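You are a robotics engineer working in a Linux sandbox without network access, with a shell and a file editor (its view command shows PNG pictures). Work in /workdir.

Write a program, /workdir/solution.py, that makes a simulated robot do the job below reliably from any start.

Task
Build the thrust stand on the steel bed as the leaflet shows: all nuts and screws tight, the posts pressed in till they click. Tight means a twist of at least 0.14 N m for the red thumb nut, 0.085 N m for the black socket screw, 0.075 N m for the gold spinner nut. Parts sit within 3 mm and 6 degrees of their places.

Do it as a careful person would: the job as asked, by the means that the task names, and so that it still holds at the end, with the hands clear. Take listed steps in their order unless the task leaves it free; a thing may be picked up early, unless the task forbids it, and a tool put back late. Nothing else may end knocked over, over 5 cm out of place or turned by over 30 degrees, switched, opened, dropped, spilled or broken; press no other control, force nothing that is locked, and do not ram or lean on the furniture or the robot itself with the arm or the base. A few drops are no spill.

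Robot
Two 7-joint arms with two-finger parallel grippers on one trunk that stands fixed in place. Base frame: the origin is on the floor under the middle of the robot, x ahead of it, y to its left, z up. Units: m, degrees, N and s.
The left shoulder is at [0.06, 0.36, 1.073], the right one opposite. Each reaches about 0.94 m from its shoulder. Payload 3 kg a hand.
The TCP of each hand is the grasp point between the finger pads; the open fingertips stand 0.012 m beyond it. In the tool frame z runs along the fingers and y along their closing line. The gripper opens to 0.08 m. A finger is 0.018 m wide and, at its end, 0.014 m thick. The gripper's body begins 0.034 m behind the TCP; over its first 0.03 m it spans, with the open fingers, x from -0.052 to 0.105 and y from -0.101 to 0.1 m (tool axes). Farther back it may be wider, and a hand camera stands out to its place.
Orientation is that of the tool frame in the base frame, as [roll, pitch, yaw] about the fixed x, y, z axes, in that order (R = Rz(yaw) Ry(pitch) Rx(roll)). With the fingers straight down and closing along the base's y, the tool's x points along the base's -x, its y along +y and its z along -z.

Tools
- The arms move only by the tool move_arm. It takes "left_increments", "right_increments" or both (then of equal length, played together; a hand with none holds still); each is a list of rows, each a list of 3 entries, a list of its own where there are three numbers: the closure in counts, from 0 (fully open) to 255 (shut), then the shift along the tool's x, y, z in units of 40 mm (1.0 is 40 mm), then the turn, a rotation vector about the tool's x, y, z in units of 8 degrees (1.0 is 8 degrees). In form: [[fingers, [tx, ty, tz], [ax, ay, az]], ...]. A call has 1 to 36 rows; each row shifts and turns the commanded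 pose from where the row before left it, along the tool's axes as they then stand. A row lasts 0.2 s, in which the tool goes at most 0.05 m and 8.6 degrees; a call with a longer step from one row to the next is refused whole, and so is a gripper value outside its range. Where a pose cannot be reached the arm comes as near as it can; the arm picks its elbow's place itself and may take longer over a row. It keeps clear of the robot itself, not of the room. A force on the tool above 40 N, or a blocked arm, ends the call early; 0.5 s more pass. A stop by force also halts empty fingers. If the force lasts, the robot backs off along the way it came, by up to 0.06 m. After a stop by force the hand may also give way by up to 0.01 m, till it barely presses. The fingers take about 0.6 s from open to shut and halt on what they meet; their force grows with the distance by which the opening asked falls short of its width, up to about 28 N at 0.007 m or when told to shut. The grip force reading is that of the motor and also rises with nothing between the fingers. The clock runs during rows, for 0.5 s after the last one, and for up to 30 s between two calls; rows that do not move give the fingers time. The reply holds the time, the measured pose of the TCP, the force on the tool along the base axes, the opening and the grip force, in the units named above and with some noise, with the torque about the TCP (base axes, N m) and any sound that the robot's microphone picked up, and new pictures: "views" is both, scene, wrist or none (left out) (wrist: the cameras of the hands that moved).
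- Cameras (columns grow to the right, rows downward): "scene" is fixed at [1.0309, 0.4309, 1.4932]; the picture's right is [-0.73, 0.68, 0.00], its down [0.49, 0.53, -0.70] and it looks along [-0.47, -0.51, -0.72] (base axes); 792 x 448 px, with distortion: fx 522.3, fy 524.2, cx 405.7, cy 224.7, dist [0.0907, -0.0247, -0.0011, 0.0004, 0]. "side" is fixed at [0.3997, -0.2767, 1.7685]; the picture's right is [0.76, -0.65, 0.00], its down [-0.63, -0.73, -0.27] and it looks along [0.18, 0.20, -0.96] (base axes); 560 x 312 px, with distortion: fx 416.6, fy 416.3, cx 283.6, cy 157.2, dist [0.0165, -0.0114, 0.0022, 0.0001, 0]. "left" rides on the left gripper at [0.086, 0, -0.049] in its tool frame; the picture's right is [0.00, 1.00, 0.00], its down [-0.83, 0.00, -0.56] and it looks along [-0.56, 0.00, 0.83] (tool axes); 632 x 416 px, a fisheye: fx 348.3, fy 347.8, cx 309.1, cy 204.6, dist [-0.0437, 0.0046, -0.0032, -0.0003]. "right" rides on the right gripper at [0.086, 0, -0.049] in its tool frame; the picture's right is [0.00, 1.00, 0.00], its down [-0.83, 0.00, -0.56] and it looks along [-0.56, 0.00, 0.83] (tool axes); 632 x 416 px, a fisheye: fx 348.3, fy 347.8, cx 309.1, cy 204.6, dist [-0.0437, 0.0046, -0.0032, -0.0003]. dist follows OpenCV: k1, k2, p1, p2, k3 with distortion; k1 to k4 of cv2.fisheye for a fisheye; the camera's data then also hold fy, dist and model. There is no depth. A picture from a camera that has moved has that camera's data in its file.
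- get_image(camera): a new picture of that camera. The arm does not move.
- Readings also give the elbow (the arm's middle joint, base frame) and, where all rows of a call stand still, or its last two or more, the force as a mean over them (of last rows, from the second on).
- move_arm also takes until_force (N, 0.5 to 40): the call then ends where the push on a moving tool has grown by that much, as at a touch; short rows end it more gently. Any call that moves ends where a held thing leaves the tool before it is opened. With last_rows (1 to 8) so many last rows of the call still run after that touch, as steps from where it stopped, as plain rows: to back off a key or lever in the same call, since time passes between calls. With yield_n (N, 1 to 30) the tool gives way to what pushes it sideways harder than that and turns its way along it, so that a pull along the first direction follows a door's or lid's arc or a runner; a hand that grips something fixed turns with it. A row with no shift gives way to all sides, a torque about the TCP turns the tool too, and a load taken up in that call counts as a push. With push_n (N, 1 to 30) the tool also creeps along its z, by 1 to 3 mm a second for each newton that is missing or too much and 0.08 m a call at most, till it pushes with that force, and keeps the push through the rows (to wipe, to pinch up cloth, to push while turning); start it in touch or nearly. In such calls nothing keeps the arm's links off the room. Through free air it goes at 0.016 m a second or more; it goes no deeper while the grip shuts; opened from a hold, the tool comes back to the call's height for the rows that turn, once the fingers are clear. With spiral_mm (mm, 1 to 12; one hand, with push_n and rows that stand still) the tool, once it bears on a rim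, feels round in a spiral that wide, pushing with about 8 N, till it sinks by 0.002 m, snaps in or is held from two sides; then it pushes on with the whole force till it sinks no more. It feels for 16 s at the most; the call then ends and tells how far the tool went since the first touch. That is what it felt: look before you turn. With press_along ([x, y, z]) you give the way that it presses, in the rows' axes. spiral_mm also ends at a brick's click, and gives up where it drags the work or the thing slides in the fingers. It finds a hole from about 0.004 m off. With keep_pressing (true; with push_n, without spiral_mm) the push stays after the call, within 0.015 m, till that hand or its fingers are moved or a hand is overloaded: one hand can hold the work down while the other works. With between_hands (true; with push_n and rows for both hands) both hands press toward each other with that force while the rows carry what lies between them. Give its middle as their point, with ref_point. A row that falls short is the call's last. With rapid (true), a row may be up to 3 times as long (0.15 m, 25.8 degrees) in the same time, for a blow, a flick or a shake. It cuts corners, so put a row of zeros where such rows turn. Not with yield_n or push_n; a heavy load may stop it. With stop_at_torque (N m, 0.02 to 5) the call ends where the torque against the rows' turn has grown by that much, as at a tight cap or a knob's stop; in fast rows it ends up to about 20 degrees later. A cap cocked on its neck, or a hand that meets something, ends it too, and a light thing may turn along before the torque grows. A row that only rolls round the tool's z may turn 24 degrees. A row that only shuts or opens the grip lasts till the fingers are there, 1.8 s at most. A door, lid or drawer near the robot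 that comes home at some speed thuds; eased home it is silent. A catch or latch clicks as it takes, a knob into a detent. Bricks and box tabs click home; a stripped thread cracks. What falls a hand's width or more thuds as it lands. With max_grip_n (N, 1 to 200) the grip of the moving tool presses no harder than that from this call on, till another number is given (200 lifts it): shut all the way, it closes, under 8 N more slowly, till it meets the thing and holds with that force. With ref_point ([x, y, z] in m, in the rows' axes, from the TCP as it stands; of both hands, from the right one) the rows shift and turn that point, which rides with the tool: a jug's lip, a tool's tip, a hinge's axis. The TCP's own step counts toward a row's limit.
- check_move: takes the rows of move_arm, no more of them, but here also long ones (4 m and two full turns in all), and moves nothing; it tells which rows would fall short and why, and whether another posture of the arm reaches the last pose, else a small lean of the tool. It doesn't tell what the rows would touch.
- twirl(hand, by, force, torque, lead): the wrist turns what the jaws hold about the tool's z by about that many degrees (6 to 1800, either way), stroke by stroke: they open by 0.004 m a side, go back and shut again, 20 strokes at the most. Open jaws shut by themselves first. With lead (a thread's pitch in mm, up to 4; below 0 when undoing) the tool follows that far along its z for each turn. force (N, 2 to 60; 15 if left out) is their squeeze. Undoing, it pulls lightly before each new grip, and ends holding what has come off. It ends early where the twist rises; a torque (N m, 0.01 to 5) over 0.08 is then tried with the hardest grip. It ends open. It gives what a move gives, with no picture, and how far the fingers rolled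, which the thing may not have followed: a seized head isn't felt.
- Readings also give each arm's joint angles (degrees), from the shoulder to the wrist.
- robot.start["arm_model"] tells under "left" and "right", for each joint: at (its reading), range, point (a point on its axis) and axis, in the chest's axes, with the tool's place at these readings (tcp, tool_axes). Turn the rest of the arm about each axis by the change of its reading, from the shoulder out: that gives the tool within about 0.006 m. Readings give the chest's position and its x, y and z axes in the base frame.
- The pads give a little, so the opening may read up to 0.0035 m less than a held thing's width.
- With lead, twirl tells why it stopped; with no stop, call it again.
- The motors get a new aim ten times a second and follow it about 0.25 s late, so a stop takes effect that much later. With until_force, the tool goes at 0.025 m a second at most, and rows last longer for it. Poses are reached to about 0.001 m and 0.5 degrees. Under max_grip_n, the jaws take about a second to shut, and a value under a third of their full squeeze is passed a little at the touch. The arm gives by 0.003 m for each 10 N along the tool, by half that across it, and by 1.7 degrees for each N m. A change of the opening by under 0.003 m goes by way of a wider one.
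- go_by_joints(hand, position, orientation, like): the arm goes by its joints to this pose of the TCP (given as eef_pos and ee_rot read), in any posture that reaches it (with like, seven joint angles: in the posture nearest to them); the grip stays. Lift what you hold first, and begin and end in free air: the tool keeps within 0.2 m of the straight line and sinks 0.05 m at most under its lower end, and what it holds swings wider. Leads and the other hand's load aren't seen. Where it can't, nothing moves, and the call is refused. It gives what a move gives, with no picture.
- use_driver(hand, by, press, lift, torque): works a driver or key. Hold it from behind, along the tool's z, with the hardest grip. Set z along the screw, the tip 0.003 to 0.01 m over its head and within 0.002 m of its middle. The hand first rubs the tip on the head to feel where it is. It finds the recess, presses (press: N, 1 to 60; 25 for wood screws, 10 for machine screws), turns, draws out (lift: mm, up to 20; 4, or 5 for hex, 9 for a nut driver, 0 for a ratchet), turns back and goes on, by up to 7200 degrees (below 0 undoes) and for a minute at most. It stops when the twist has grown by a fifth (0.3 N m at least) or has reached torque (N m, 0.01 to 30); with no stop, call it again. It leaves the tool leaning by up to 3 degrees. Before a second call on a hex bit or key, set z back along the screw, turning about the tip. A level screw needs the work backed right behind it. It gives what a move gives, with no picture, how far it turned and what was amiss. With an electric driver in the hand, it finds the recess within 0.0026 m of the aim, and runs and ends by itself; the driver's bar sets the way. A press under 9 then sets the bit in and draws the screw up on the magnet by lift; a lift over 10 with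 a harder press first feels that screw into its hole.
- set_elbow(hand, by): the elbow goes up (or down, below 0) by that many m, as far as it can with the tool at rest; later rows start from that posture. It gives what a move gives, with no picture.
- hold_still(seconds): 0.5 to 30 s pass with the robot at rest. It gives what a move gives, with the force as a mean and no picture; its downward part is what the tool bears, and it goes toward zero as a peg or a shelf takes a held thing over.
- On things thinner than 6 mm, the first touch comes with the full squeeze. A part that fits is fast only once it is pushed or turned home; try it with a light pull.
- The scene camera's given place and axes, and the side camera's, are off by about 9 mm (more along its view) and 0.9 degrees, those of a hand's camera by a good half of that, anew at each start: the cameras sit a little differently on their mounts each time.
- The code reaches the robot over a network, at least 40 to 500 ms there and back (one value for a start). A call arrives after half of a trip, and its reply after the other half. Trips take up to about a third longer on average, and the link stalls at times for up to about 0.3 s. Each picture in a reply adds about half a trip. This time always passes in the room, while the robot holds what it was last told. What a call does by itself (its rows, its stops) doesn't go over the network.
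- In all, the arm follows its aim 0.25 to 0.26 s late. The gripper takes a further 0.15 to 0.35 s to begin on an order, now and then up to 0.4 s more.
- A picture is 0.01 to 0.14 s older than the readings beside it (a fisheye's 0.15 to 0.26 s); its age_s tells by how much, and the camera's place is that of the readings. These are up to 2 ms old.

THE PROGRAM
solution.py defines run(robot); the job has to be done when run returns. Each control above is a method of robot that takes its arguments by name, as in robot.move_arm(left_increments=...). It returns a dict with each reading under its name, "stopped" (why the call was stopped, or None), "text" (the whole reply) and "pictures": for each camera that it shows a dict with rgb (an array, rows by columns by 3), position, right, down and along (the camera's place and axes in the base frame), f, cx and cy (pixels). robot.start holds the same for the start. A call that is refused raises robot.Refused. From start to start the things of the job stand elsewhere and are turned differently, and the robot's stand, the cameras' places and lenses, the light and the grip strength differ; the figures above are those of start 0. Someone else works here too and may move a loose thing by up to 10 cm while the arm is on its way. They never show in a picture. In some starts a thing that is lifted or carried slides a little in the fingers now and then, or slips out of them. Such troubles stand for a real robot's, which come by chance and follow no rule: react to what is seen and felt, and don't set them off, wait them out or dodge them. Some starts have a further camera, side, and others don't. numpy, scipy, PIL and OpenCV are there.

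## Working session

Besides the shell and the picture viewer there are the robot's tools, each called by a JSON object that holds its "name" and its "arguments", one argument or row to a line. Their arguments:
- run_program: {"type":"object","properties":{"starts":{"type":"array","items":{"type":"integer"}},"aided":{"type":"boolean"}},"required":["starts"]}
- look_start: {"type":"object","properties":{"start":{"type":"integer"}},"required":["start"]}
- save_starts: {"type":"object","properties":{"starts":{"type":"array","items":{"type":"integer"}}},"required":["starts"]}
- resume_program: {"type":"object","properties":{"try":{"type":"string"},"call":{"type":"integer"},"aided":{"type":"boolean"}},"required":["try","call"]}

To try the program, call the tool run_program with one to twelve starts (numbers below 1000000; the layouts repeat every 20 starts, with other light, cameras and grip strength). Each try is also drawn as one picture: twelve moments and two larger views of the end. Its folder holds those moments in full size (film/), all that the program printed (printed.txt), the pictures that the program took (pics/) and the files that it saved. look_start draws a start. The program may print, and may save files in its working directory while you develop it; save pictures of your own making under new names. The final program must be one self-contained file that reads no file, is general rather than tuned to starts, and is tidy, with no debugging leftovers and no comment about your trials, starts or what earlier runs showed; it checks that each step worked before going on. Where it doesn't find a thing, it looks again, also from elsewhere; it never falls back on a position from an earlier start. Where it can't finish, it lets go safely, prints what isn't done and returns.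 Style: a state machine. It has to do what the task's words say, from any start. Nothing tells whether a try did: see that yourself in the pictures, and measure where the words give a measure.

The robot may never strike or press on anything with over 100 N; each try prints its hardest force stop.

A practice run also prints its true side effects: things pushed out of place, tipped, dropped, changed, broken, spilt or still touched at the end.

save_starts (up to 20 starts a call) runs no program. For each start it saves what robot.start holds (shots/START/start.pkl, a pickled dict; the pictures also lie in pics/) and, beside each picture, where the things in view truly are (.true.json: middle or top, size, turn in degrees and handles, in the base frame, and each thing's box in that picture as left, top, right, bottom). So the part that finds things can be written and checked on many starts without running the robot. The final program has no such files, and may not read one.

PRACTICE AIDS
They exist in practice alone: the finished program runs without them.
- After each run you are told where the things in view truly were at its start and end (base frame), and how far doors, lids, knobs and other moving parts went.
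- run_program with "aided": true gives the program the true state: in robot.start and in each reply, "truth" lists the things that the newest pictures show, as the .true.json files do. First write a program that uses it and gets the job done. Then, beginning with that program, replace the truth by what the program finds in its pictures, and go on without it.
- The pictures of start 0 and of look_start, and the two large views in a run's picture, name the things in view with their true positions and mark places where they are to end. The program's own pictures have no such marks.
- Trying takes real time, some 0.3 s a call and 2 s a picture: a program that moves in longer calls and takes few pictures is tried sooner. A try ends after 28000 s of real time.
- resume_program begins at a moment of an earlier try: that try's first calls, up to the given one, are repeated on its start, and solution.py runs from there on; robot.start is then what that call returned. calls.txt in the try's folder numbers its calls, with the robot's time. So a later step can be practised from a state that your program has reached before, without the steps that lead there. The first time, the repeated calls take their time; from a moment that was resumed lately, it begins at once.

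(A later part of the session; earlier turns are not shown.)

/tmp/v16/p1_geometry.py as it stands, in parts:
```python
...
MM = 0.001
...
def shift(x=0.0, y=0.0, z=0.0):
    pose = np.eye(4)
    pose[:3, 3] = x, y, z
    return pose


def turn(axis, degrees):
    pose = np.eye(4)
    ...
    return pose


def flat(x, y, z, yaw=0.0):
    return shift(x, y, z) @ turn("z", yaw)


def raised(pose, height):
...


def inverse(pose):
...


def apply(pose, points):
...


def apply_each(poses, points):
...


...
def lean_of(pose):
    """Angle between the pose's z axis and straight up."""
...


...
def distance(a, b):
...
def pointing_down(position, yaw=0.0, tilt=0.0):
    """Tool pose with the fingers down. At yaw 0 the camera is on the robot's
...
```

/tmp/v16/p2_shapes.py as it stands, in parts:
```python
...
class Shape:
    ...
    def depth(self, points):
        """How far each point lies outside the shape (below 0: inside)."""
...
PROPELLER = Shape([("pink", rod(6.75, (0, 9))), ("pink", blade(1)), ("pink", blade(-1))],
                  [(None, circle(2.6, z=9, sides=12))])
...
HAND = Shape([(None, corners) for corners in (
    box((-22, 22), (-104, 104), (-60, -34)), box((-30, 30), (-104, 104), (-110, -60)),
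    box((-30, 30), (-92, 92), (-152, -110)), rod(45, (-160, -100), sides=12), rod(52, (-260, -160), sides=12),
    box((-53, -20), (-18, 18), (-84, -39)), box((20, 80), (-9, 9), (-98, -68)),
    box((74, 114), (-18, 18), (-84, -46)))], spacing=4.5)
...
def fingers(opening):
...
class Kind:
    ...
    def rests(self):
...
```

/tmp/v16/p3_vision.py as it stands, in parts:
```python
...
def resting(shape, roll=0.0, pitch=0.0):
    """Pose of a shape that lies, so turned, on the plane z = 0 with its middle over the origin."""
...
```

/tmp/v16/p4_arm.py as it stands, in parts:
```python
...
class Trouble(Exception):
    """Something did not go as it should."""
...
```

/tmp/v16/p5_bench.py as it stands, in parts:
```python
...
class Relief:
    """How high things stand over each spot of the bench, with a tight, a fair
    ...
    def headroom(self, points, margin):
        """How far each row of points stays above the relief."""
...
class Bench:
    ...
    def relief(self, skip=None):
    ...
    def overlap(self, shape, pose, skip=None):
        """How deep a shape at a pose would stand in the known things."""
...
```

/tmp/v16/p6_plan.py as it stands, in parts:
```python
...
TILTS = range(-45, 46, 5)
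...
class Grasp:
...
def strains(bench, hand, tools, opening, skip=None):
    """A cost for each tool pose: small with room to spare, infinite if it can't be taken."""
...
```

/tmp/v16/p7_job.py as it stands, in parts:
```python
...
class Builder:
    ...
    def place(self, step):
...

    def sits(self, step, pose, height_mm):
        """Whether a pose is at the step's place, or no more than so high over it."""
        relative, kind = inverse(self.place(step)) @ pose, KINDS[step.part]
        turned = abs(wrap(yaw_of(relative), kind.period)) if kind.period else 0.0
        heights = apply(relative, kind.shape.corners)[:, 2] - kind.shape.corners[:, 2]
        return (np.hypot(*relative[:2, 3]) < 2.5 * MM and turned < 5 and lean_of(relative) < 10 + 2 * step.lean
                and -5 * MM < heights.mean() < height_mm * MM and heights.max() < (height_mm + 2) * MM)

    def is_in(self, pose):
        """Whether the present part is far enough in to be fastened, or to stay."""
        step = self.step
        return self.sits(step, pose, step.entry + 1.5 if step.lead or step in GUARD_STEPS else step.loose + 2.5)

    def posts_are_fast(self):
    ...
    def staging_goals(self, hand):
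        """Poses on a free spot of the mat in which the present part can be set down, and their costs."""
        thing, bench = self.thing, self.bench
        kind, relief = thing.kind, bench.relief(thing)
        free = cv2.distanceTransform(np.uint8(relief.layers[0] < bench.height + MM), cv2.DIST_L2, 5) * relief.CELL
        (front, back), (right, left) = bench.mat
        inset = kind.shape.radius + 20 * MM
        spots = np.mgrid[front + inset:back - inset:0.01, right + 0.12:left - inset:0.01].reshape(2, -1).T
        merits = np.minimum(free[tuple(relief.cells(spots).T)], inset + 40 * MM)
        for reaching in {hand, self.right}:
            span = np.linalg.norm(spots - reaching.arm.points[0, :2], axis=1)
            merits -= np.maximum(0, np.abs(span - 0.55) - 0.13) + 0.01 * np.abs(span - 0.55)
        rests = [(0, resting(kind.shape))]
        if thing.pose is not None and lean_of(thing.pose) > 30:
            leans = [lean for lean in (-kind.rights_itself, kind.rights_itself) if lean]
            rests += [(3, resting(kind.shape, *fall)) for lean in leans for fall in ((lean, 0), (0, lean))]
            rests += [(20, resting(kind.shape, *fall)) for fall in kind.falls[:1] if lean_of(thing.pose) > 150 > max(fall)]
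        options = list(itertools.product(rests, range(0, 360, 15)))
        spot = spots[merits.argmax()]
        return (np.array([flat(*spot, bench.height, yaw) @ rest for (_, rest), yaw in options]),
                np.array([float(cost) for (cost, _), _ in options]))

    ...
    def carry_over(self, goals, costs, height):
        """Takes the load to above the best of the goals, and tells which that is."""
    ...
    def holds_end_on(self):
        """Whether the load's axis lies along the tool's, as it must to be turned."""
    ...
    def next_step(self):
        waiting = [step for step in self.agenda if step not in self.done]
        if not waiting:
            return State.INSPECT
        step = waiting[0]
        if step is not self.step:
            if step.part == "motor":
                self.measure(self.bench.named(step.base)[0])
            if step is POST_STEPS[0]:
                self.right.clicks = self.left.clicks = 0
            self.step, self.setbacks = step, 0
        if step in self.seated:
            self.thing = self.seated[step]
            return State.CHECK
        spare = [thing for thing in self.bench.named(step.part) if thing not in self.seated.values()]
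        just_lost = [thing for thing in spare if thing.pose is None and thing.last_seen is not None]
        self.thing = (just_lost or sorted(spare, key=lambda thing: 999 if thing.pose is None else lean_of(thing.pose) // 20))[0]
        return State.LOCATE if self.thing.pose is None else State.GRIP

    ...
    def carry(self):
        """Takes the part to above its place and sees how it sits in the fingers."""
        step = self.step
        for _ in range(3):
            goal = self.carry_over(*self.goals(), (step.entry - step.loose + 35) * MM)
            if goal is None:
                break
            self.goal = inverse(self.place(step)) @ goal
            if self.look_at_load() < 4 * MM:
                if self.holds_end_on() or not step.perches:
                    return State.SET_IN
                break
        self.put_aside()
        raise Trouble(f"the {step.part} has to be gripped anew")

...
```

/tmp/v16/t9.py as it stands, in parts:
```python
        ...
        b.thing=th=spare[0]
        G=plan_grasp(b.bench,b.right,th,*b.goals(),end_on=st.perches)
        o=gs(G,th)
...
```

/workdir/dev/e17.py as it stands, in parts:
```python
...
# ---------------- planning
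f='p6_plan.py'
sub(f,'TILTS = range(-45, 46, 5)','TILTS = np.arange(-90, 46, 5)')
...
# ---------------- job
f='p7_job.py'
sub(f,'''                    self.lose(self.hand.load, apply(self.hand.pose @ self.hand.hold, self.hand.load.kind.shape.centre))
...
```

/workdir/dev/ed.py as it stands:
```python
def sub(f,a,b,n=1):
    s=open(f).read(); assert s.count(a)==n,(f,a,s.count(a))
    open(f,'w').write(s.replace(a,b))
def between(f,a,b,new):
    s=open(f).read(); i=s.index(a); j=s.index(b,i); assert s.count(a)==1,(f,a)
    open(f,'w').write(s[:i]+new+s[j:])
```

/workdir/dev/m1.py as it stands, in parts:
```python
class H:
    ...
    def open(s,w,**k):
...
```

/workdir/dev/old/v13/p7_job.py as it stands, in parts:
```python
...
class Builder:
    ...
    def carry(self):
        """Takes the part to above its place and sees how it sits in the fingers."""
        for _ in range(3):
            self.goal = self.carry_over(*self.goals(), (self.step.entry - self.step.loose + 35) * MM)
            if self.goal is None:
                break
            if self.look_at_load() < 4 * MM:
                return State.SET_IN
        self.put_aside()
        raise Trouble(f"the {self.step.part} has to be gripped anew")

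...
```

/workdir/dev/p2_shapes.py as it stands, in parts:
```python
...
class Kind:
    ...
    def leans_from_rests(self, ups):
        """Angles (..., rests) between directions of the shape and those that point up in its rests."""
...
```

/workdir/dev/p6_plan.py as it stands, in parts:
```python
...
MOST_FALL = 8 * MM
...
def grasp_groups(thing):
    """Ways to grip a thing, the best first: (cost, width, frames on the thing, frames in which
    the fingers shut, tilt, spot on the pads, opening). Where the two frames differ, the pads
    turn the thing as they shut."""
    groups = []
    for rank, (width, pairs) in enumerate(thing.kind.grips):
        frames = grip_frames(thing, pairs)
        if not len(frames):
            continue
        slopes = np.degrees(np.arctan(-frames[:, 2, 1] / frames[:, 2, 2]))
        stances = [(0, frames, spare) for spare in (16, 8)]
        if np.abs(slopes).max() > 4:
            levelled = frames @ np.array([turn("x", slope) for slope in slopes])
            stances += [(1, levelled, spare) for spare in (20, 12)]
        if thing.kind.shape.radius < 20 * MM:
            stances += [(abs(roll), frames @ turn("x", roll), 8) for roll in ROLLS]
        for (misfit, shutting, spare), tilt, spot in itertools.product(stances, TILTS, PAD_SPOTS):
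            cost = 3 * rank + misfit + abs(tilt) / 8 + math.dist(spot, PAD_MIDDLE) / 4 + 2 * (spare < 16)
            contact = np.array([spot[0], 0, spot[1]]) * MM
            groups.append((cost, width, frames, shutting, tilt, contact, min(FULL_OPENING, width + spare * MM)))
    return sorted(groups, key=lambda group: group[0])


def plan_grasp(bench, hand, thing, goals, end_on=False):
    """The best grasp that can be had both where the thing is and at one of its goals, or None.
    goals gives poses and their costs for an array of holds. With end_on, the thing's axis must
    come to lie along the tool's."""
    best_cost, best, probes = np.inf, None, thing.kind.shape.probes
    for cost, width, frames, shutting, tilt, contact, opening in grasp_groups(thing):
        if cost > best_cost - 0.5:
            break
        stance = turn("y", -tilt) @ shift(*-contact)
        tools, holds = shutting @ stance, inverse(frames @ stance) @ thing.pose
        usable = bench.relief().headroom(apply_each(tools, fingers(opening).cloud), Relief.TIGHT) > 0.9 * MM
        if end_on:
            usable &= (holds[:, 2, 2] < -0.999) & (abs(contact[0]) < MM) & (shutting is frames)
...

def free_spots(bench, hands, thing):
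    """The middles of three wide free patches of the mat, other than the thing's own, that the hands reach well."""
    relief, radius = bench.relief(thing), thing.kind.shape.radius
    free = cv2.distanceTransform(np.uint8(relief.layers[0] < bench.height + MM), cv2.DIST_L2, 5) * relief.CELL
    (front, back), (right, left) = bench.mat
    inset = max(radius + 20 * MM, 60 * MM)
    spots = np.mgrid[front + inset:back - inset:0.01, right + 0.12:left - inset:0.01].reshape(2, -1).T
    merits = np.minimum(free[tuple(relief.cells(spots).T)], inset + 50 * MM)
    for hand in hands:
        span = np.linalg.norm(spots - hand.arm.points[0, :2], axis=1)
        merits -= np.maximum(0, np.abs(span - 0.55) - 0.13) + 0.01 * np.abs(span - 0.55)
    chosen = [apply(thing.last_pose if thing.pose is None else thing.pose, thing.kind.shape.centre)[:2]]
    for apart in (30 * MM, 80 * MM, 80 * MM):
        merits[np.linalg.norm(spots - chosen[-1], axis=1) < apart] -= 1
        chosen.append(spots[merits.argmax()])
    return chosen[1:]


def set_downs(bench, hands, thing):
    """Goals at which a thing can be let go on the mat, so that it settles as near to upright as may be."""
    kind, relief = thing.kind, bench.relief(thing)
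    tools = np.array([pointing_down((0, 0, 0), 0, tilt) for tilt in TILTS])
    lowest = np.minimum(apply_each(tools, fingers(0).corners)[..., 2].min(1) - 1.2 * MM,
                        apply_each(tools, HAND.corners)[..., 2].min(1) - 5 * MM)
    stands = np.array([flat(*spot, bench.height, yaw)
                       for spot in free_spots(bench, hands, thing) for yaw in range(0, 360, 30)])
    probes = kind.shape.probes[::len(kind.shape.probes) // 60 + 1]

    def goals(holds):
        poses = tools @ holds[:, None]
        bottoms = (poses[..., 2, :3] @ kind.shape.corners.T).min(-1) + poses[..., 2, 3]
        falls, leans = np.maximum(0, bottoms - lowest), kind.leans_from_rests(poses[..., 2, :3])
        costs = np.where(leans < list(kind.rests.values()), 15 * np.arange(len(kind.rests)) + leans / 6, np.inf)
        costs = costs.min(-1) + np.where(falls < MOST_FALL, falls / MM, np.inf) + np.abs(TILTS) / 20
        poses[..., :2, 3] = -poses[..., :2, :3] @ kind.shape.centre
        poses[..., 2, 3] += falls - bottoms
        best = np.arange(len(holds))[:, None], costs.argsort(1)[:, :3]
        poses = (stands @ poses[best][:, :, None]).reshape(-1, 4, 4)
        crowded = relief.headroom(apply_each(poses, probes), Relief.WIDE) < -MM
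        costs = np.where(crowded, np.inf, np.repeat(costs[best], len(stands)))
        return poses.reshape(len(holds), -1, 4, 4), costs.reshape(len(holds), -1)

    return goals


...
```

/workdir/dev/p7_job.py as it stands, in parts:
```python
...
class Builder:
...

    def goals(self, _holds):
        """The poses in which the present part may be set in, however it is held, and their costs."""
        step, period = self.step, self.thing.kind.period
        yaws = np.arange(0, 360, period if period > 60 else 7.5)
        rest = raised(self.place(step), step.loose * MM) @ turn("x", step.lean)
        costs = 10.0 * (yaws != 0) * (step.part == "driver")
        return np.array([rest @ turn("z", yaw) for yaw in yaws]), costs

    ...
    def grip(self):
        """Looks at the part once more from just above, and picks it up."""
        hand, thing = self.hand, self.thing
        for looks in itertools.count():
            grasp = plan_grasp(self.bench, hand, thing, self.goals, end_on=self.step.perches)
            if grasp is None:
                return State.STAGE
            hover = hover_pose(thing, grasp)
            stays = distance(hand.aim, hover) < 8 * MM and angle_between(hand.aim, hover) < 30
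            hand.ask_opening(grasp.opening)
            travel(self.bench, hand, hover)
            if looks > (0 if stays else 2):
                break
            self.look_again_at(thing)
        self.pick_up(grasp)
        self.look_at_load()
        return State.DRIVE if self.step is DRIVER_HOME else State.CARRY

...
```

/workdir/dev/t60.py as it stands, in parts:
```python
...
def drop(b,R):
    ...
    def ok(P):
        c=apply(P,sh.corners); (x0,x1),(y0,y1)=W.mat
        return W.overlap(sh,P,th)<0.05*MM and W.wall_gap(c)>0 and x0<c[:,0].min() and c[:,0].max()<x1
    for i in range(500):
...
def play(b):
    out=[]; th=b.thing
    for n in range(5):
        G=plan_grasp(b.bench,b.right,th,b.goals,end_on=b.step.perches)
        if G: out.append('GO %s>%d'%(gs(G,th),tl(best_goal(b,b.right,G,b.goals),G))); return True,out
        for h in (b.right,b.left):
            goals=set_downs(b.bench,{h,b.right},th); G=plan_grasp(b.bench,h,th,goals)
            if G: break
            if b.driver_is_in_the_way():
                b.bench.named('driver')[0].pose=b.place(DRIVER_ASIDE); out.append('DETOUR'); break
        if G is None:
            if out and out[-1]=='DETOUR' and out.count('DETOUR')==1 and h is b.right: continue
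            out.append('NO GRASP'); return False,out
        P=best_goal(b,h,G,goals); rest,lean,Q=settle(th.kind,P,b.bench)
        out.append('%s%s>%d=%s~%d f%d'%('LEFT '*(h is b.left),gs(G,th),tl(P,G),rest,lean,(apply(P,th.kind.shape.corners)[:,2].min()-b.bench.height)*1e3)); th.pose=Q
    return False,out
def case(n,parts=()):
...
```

```bash
cd /workdir/dev; cat > e17b.py <<'EOF'
from ed import *
f='p6_plan.py'
between(f,'    best_cost, best, probes = np.inf','def free_spots(','''    best_cost, best, probes, relief = np.inf, None, thing.kind.shape.probes, bench.relief()
    for cost, width, frames, shutting, tilt, contact, opening in grasp_groups(thing):
        if cost > best_cost - 0.5:
            break
        stance = turn("y", -tilt) @ shift(*-contact)
        tools, holds = shutting @ stance, inverse(frames @ stance) @ thing.pose
        usable = relief.headroom(apply_each(tools, fingers(opening).cloud), Relief.TIGHT) > 0.9 * MM
        usable &= relief.headroom(apply_each(tools, HAND.corners), Relief.FAIR) > 4 * MM
        if end_on:
            usable &= (holds[:, 2, 2] < -0.999) & (abs(contact[0]) < MM) & (shutting is frames)
        if not usable.any():
            continue
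        tools, holds = tools[usable], holds[usable]
        poses, costs = goals(holds)
        placing = poses @ inverse(holds)[:, None]
        costs = cost + costs + np.maximum(0, np.degrees(np.arccos(-placing[..., 2, 2].clip(-1, 1))) - 45) / 5
        if costs.min() < best_cost:
            costs += strains(bench, hand, tools, (width, opening), thing)[:, None]
        for index in np.flatnonzero(costs.min(1) < best_cost):
            held = apply(holds[index], probes)
            if HAND.depth(held).min() < 1.5 * MM or fingers(width + 3 * MM).depth(held).min() < 0:
                costs[index] = np.inf
        hopeful = costs < best_cost
        if hopeful.any():
            costs[hopeful] += strains(bench, hand, placing[hopeful], (width, opening), thing)
        if costs.min() < best_cost:
            best_cost, index = costs.min(), costs.min(1).argmin()
            best = Grasp(inverse(tools[index]) @ thing.pose, holds[index], contact, width, opening)
    return best


''')
sub(f,"        if thing.kind.shape.radius < 20 * MM:\n","        if 8 * MM < width < 33 * MM:\n")
sub(f,'''def set_downs(bench, hands, thing):
    """Goals at which a thing can be let go on the mat, so that it settles as near to upright as may be."""
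''','''def set_downs(bench, hands, thing):
    """Goals at which a thing can be let go on the mat, so that it settles as near
    to upright as may be, and leaves the first of the hands room to grip it anew."""
''')
sub(f,'''    probes = kind.shape.probes[::len''','''    next_grips = [pointing_down((0, 0, 20 * MM), yaw, tilt) for yaw in (0, 180) for tilt in (20, -45)]
    awkward = np.isinf(strains(bench, hands[0], (stands[:, None] @ next_grips).reshape(-1, 4, 4), 30 * MM, thing))
    awkward = awkward.reshape(len(stands), -1).sum(1)
    probes = kind.shape.probes[::len''')
sub(f,"np.repeat(costs[best], len(stands)))","(costs[best][..., None] + awkward).ravel())")
sub(f,"    for hand in hands:\n","    for hand in set(hands):\n")
f='p7_job.py'
s=open(f).read().replace('{hand, self.right}','(self.right, hand)'); open(f,'w').write(s)
between(f,'    def goals(self, _holds):','    def sits(self','''    def open_steps(self):
        """The present step, and those that may take its turn as they need a part of the same kind."""
        step = self.step
        return [step] + [other for other in self.agenda if other.part == step.part != "driver"
                         and other is not step and other not in self.seated]

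    def goals(self):
        """The poses in which the present part may be set in, however it is held, and their costs."""
        period = self.thing.kind.period
        yaws = np.arange(0, 360, period if period > 60 else 7.5)
        options = list(itertools.product(enumerate(self.open_steps()), yaws))
        poses = np.array([raised(self.place(step), step.loose * MM) @ turn("x", step.lean) @ turn("z", yaw)
                          for (_, step), yaw in options])
        costs = np.array([6.0 * rank + 10 * (step.part == "driver" and yaw != 0) for (rank, step), yaw in options])
        return lambda holds: (poses, costs)

    def take_turn(self, step):
        """Makes a step the present one, ahead of that which was."""
        first, second = self.agenda.index(self.step), self.agenda.index(step)
        self.agenda[first], self.agenda[second] = step, self.step
        self.step = step

''')
sub(f,'thing, self.goals, end_on','thing, self.goals(), end_on')
between(f,'        step = self.step\n        for _ in range(3):\n            goal = self.carry_over','            self.goal = inverse','''        for _ in range(3):
            goal = self.carry_over(self.goals(), (self.step.entry - self.step.loose + 35) * MM)
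            if goal is None:
                break
            self.take_turn(min(self.open_steps(), key=lambda step: distance(self.place(step), goal)))
''')
sub(f,'self.goal = inverse(self.place(step)) @ goal','self.goal = inverse(self.place(self.step)) @ goal')
sub(f,'if self.holds_end_on() or not step.perches:','if self.holds_end_on() or not self.step.perches:')
sub(f,'raise Trouble(f"the {step.part} has to be gripped anew")','raise Trouble(f"the {self.step.part} has to be gripped anew")')
sub(f,'''            if step is POST_STEPS[0]:
''','''            if not self.seated.keys() & POST_STEPS:
''')
for f in ('t9.py','t60.py','t63.py'):
    s=open(f).read().replace('b.goals','b.goals()').replace('{h,b.right}','(b.right,h)'); open(f,'w').write(s)
EOF
python3 e17b.py; cat > t64.py <<'EOF'
from t60 import *
b,s,k,d=case(7); th=b.thing; W=b.bench; sp=free_spots(W,[b.right],th)[0]; th.pose=flat(*sp,.74,105)@resting(PROPELLER,180,0)
goals=set_downs(W,(b.right,b.right),th); probes=PROPELLER.probes
for cost,width,frames,shutting,tilt,contact,opening in grasp_groups(th):
    if shutting is not frames or tilt<15 or opening<width+.012 or width>.014: continue
    stance = turn("y", -tilt) @ shift(*-contact)
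    tools, holds = shutting @ stance, inverse(frames @ stance) @ th.pose
    c=strains(W,b.right,tools,(width,opening),th)
    if not np.isfinite(c).any(): continue
    P,e=goals(holds); pl=P@inverse(holds)[:,None]; i=c.argmin(); j=e[i].argmin()
    held=apply(holds[i],probes)
    print('%.1f'%cost,tilt,contact*1e3,c,'own %.1f'%(1e3*W.relief().headroom(apply_each(tools,fingers(opening).cloud),0)[i]),'depth %.1f %.1f'%(HAND.depth(held).min()*1e3,fingers(width+.003).depth(held).min()*1e3),'goal %.1f lean %.0f'%(e[i].min(),lean_of(P[i,j])),'%.1f'%(e[i]+strains(W,b.right,pl[i],(width,opening),th)).min())
EOF
python3 t64.py
```

```text
6.2 15 [0.  0.  9.5] [1.65 0.17] own 2.3 depth 32.2 1.5 goal 16.8 lean 180 16.9
6.3 15 [4. 0. 8.] [1.62 0.17] own 1.8 depth 31.0 1.5 goal 16.8 lean 180 16.9
6.9 20 [0.  0.  9.5] [ inf 0.43] own 1.6 depth 27.9 1.5 goal 17.0 lean 180 17.5
6.9 20 [4. 0. 8.] [ inf 0.47] own 1.5 depth 29.2 1.5 goal 17.0 lean 180 17.5
7.0 15 [6.5 0.  9.5] [1.59 0.16] own 3.9 depth 33.3 1.5 goal 16.8 lean 180 16.9
7.5 25 [0.  0.  9.5] [ inf 2.65] own 0.9 depth 24.2 1.5 goal 16.9 lean 70 17.5
7.5 25 [4. 0. 8.] [ inf 0.78] own 1.3 depth 25.6 1.5 goal 16.9 lean 70 17.5
7.6 20 [6.5 0.  9.5] [ inf 0.17] own 3.8 depth 30.7 1.5 goal 17.0 lean 180 17.2
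8.3 25 [6.5 0.  9.5] [ inf 0.18] own 3.7 depth 27.1 1.5 goal 17.2 lean 180 17.5
```

```bash
cd /workdir/dev; python3 - <<'EOF'
from ed import *
f='p6_plan.py'
sub(f,'''        falls, leans = np.maximum(0, bottoms - lowest), kind.leans_from_rests(poses[..., 2, :3])
        costs = np.where(leans < list(kind.rests.values()), 15 * np.arange(len(kind.rests)) + leans / 6, np.inf)
        costs = costs.min(-1) + np.where(falls < MOST_FALL, falls / MM, np.inf) + np.abs(TILTS) / 20
''','''        falls = np.maximum(0, bottoms - lowest)
        leans = kind.leans_from_rests(poses[..., 2, :3]) / list(kind.rests.values())
        costs = np.where(leans < 1, 30 * np.arange(len(kind.rests)) + 6 * leans, np.inf).min(-1)
        costs += np.where(falls < MOST_FALL, falls / MM, np.inf) + np.abs(TILTS) / 20
''')
sub('t60.py',"return W.overlap(sh,P,th)<0.05*MM and","l=apply(inverse(bed.pose),c); under=((l[:,0]>-.1515)&(l[:,0]<.0915)&(abs(l[:,1])<.08)&(l[:,2]<0)).any()\n        return not under and W.overlap(sh,P,th)<0.05*MM and")
EOF
(OMP_NUM_THREADS=1 timeout 400 python3 t60.py 0 50 > /tmp/a.txt 2>&1 &) ; OMP_NUM_THREADS=1 timeout 400 python3 t60.py 100 50 > /tmp/b.txt 2>&1; sleep 20; cat /tmp/a.txt /tmp/b.txt | grep -v '(0, 0).*:: GO' | cut -c1-220
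```

```text
0 ok  L17 propel (180, 0) bed  (-11,-101) :: t0 w14+16 c(0,9.5)>0=(180, 0)~0 f0 | t20 w13+16 c(0,9.5)>-85=(0, 0)~74 f0 | GO t0 w13+16 c(0,7)>0 6s
1 ok  L9 driver (90, 0) bed  (-27,-94) :: GO r30 t26 w23+20 c(0,7)>-60 1s
5 ok  L13 post (0, 92) bed  (-61,109) :: t5 w13+16 c(-4,8)>5=(0, 92)~0 f0 | GO t-45 w13+16 c(-6.5,9.5)>47 11s
6 ok  L8 driver (90, 0) bed  (-6,-79) :: GO r30 t0 w23+20 c(0,4)>-90 1s
7 ok  L18 propel (180, 0) bed  (57,-116) :: t30 w13+16 c(6.5,9.5)>-75=(0, 0)~74 f0 | GO t0 w13+16 c(0,7)>0 7s
8 ok  L14 motor (96, 0)   (-155,-61) :: GO t-45 w28+16 c(0,9.5)>51 3s
9 ok  L8 post (0, 92)   (-172,235) :: GO t25 w13+16 c(4,8)>-67 1s
11 ok  L2 load c (180, 0)   (-121,-43) :: t25 w24+16 c(0,4)>-65=(0, 90)~0 f0 | t-50 w24+16 c(0,4)>30=(0, 0)~9 f0 | GO t0 w24+16 c(0,4)>0 36s
12 ok  L12 thumb  (0, 90)   (-185,185) :: t0 w20+16 c(0,4)>0=(0, 90)~0 f0 | GO t25 w20+16 c(0,9.5)>-65 12s
13 ok  L17 post (0, 92) bed touch (-79,53) :: t-5 w13+16 c(0,7)>-5=(0, 92)~0 f0 | GO t25 w13+16 c(4,8)>-67 5s
14 ok  L3 post (0, 92)  touch (-105,-1) :: GO t-45 w13+16 c(-6.5,9.5)>47 3s
15 BAD L18 spinne (0, 92)   (-65,-387) :: DETOUR | NO GRASP 4s
16 ok  L10 driver (90, 0)   (-19,-206) :: GO r30 t9 w23+20 c(0,9.5)>-80 1s
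17 ok  L14 post (0, 92)  touch (-82,132) :: GO r5 t20 w13+8 c(6.5,9.5)>-72 2s
18 ok  L17 screw (0, 81)   (145,109) :: r9 t0 w18+20 c(0,9.5)>-5=(0, 81)~8 f0 | GO t-5 w10+16 c(-6.5,9.5)>-86 5s
19 BAD L11 screw (0, 81)   (90,-317) :: NO GRASP 3s
20 ok  L17 thumb  (0, 90) bed  (-45,16) :: GO r5 t15 w20+8 c(4,8)>-75 3s
21 ok  L6 post (0, 92)   (-127,93) :: GO t5 w13+16 c(-6.5,9.5)>-87 1s
22 BAD L15 screw (0, 81)   (-1,-179) :: t0 w10+16 c(-6.5,9.5)>0=(0, 81)~0 f0 | t-5 w10+16 c(0,9.5)>-5=(0, 81)~0 f0 | t-5 w10+16 c(0,9.5)>-5=(0, 81)~0 f0 | t-5 w10+16 c(0,9.5)>-5=(0, 81)~0 f0 | t-5 w10+16 c(0,9.5)>-5=(0, 
23 ok  L0 spinne (0, 92)  touch (-51,-287) :: DETOUR | t0 w22+16 c(6.5,9.5)>0=(0, 92)~1 f0 | t-40 w16+16 c(-6.5,9.5)>25=(0, 0)~26 f0 | GO t0 w16+16 c(0,4)>0 4s
24 ok  L7 motor (128, -17) bed  (-70,-99) :: r17 t0 w66+14 c(0,4)>-30=(96, 0)~1 f0 | GO t-45 w28+16 c(0,9.5)>51 6s
25 ok  L10 thumb  (0, 90)   (83,158) :: GO t10 w20+16 c(0,9.5)>-80 1s
26 BAD L17 screw (0, 81) bed  (0,-59) :: NO GRASP 2s
27 ok  L0 spinne (0, 92)  touch (22,-203) :: t0 w22+16 c(6.5,9.5)>0=(0, 92)~1 f0 | t25 w16+16 c(0,9.5)>-45=(0, 0)~21 f0 | GO t0 w16+16 c(0,4)>0 3s
28 BAD L13 post (0, 92)  touch (149,81) :: NO GRASP 2s
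29 ok  L18 spacer (90, 0) bed  (-55,78) :: t-35 w71+9 c(-2.5,4)>25=(0, 0)~29 f0 | GO t0 w24+16 c(0,9.5)>0 11s
30 ok  L2 thumb  (0, 90)   (-157,298) :: GO t-45 w20+16 c(-4,8)>45 1s
31 BAD L10 post (0, 92)  touch (59,241) :: NO GRASP 2s
32 ok  L17 thumb  (0, 90)   (-119,160) :: t-20 w14+16 c(0,9.5)>0=(0, 90)~0 f0 | GO t0 w20+16 c(-6.5,9.5)>-90 8s
33 ok  L17 screw (0, 81)  touch (-85,-101) :: r9 t0 w18+20 c(-6.5,9.5)>-5=(0, 81)~8 f0 | GO r5 t5 w10+20 c(-6.5,9.5)>-76 3s
35 ok  L2 motor (0, 132) bed  (-72,-42) :: t35 w32+16 c(0,4)>-60=(0, 0)~36 f0 | GO t0 w32+16 c(0,4)>0 5s
36 ok  L7 thumb  (0, 90) bed  (-26,-2) :: GO t5 w20+16 c(-5.5,5)>-85 1s
37 ok  L3 spinne (0, 92)   (-177,37) :: t20 w16+16 c(0,9.5)>-45=(0, 0)~26 f0 | GO t0 w16+16 c(0,4)>0 1s
38 ok  L4 screw (0, 81) bed touch (7,-121) :: GO t5 w10+16 c(-6.5,9.5)>-76 0s
39 ok  L19 driver (90, 0) bed  (-21,-104) :: GO r30 t26 w23+20 c(0,7)>-60 1s
40 BAD L11 post (0, 92) bed  (-67,21) :: NO GRASP 5s
42 ok  L1 post (0, 92) bed  (-53,-62) :: t0 w13+16 c(-6.5,9.5)>0=(0, 92)~0 f0 | GO t15 w13+16 c(0,9.5)>-77 4s
43 ok  L10 spinne (0, 92)   (-206,-12) :: t25 w16+16 c(0,9.5)>-45=(0, 0)~21 f0 | GO t0 w16+16 c(0,4)>0 2s
44 ok  L13 load c (180, 0) bed  (-3,-51) :: t15 w24+16 c(0,9.5)>-75=(0, 90)~0 f0 | t-80 w24+16 c(0,7)>5=(0, 0)~4 f0 | GO t0 w24+16 c(0,4)>0 38s
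45 ok  L18 propel (180, 0) bed  (34,-82) :: t30 w13+16 c(6.5,9.5)>-75=(0, 0)~74 f0 | GO t0 w13+16 c(0,7)>0 3s
46 ok  L10 post (0, 92) bed  (-70,103) :: GO r5 t0 w13+8 c(-6.5,9.5)>-88 2s
47 ok  L1 post (0, 92)  touch (-124,-159) :: GO t5 w13+16 c(-4,8)>-87 1s
48 ok  L2 screw (0, 81)   (86,-205) :: GO t5 w10+16 c(-6.5,9.5)>-76 1s
49 ok  L0 screw (0, 81) bed  (-53,-84) :: GO t0 w10+16 c(-6.5,9.5)>-81 1s
100 ok  L15 post (0, 92) bed  (-70,40) :: GO t10 w13+16 c(0,9.5)>-82 2s
102 ok  L8 thumb  (0, 90)   (-60,185) :: GO r10 t5 w20+8 c(-6.5,9.5)>-85 2s
104 ok  L14 post (0, 92)   (136,50) :: GO t20 w13+16 c(0,9.5)>-72 1s
105 ok  L5 propel (180, 0) bed  (-52,-88) :: t25 w13+16 c(0,9.5)>-80=(0, 0)~74 f0 | GO t0 w13+16 c(0,7)>0 3s
107 ok  L2 spinne (0, 92)   (-104,-24) :: t15 w16+16 c(-6.5,9.5)>-50=(0, 0)~26 f0 | GO t0 w16+16 c(0,7)>0 1s
108 BAD L0 post (0, 92)   (187,28) :: NO GRASP 2s
109 ok  L11 driver (90, 0) bed touch (-79,-102) :: GO r30 t-34 w23+20 c(0,7)>50 1s
111 ok  L9 thumb  (0, 180)   (-49,216) :: t25 w20+16 c(0,9.5)>-45=(0, 90)~19 f0 | GO t-45 w20+16 c(-4,8)>45 23s
112 ok  L3 load c (180, 0) bed  (-24,-66) :: t25 w24+16 c(0,9.5)>-65=(0, 90)~0 f0 | GO t-85 w24+16 c(0,4)>5 28s
113 ok  L5 spacer (90, 0) bed  (-68,91) :: t-40 w71+9 c(-4,8)>25=(0, 0)~24 f0 | GO t0 w24+16 c(0,7)>0 8s
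114 ok  L3 post (0, 92) bed touch (-33,29) :: r5 t15 w13+8 c(0,9.5)>15=(0, 92)~0 f0 | GO t-45 w13+16 c(-6.5,9.5)>47 3s
115 ok  L12 spinne (0, 0) bed  (20,-76) :: t-10 w16+16 c(4,8)>-10=(0, 0)~0 f0 | GO t0 w16+16 c(0,7)>0 4s
116 ok  L4 thumb  (0, 90) bed touch (-79,102) :: GO r10 t0 w20+8 c(-6.5,9.5)>-90 11s
117 ok  L2 post (0, 92)   (-167,394) :: GO t25 w13+16 c(4,8)>-67 1s
120 ok  L6 post (0, 92)   (-25,180) :: t-5 w13+16 c(6.5,9.5)>-5=(0, 92)~0 f0 | GO t-45 w13+16 c(-6.5,9.5)>47 9s
121 BAD L5 propel (0, 0) bed  (-25,-21) :: NO GRASP 3s
122 ok  L17 post (0, 92) bed touch (79,25) :: r5 t-15 w13+8 c(0,9.5)>-15=(0, 92)~0 f0 | GO t-45 w13+16 c(-6.5,9.5)>47 6s
123 ok  L0 spinne (0, 92)   (-19,-222) :: t25 w16+16 c(0,9.5)>-45=(0, 0)~21 f0 | GO t0 w16+16 c(0,4)>0 1s
124 ok  L17 post (0, 92) bed  (-76,-104) :: GO t30 w13+16 c(6.5,9.5)>-62 1s
125 ok  L9 post (0, 92)   (-176,132) :: GO t25 w13+16 c(4,8)>-67 1s
127 ok  L10 spacer (90, 0)   (-2,226) :: t0 w12+16 c(0,4)>0=(90, 0)~0 f0 | t10 w71+9 c(0,4)>-45=(0, 0)~34 f0 | GO t0 w24+16 c(0,7)>0 16s
128 ok  L14 spinne (0, 92)   (147,-163) :: t20 w16+16 c(4,8)>-45=(0, 0)~26 f1 | t-5 w16+16 c(0,7)>-5=(0, 0)~0 f0 | GO t0 w16+16 c(0,4)>0 6s
129 ok  L11 screw (0, 81) bed touch (-14,-120) :: GO t5 w10+16 c(-6.5,9.5)>-76 1s
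130 ok  L14 screw (0, 81) bed  (74,-29) :: GO t20 w10+16 c(0,9.5)>-61 1s
135 ok  L9 driver (90, 0) bed  (-16,-110) :: GO r30 t26 w23+20 c(0,7)>-60 1s
136 ok  L19 load c (-90, 0) bed  (-67,-72) :: t25 w22+16 c(0,7)>-65=(0, 90)~0 f0 | t-50 w24+16 c(0,4)>30=(0, 0)~9 f0 | GO t0 w24+16 c(0,4)>0 37s
137 ok  L9 post (0, 92) bed touch (-46,59) :: LEFT t-40 w13+16 c(-6.5,9.5)>-40=(0, 92)~0 f0 | GO t15 w13+16 c(0,9.5)>-77 4s
138 ok  L12 propel (180, 0) bed  (31,-119) :: t30 w13+16 c(6.5,9.5)>-80=(0, 0)~69 f0 | GO t0 w13+16 c(0,7)>0 6s
139 ok  L8 screw (0, 81)   (-96,-58) :: r9 t0 w18+20 c(0,9.5)>-5=(0, 81)~8 f0 | GO r5 t5 w10+20 c(-6.5,9.5)>-76 4s
140 ok  L12 spinne (0, 92) bed touch (-1,-121) :: t-15 w22+16 c(0,9.5)>0=(0, 92)~1 f0 | t20 w16+16 c(0,9.5)>-45=(0, 0)~26 f0 | GO t0 w16+16 c(0,7)>0 3s
141 ok  L7 post (0, 92) bed touch (-2,-121) :: GO t30 w13+16 c(6.5,9.5)>-62 1s
142 ok  L0 spacer (90, 0)   (-46,178) :: t5 w12+16 c(-5.5,5)>5=(90, 0)~0 f0 | t-25 w71+9 c(0,7)>30=(0, 0)~34 f1 | GO t0 w24+16 c(0,7)>0 15s
143 BAD L18 screw (0, 180)   (-180,7) :: NO GRASP 18s
144 ok  L6 post (0, 92) bed  (63,73) :: t-15 w13+16 c(-6.5,9.5)>-15=(0, 92)~0 f0 | GO t-45 w13+16 c(-6.5,9.5)>47 8s
146 ok  L17 post (0, 92) bed touch (-43,103) :: t-10 w13+16 c(0,9.5)>-10=(0, 92)~0 f0 | GO t-45 w13+16 c(-6.5,9.5)>47 7s
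149 ok  L6 load c (180, 0)   (-137,-32) :: t5 w24+16 c(0,4)>-85=(0, 90)~0 f0 | t-45 w24+16 c(2.5,4)>-45=(0, 90)~0 f0 | GO t-90 w24+16 c(0,4)>0 53s
```

```bash
cd /workdir/dev; python3 t61.py 15,19,22,26,28,31,40,143
```

```text
(no output)
```

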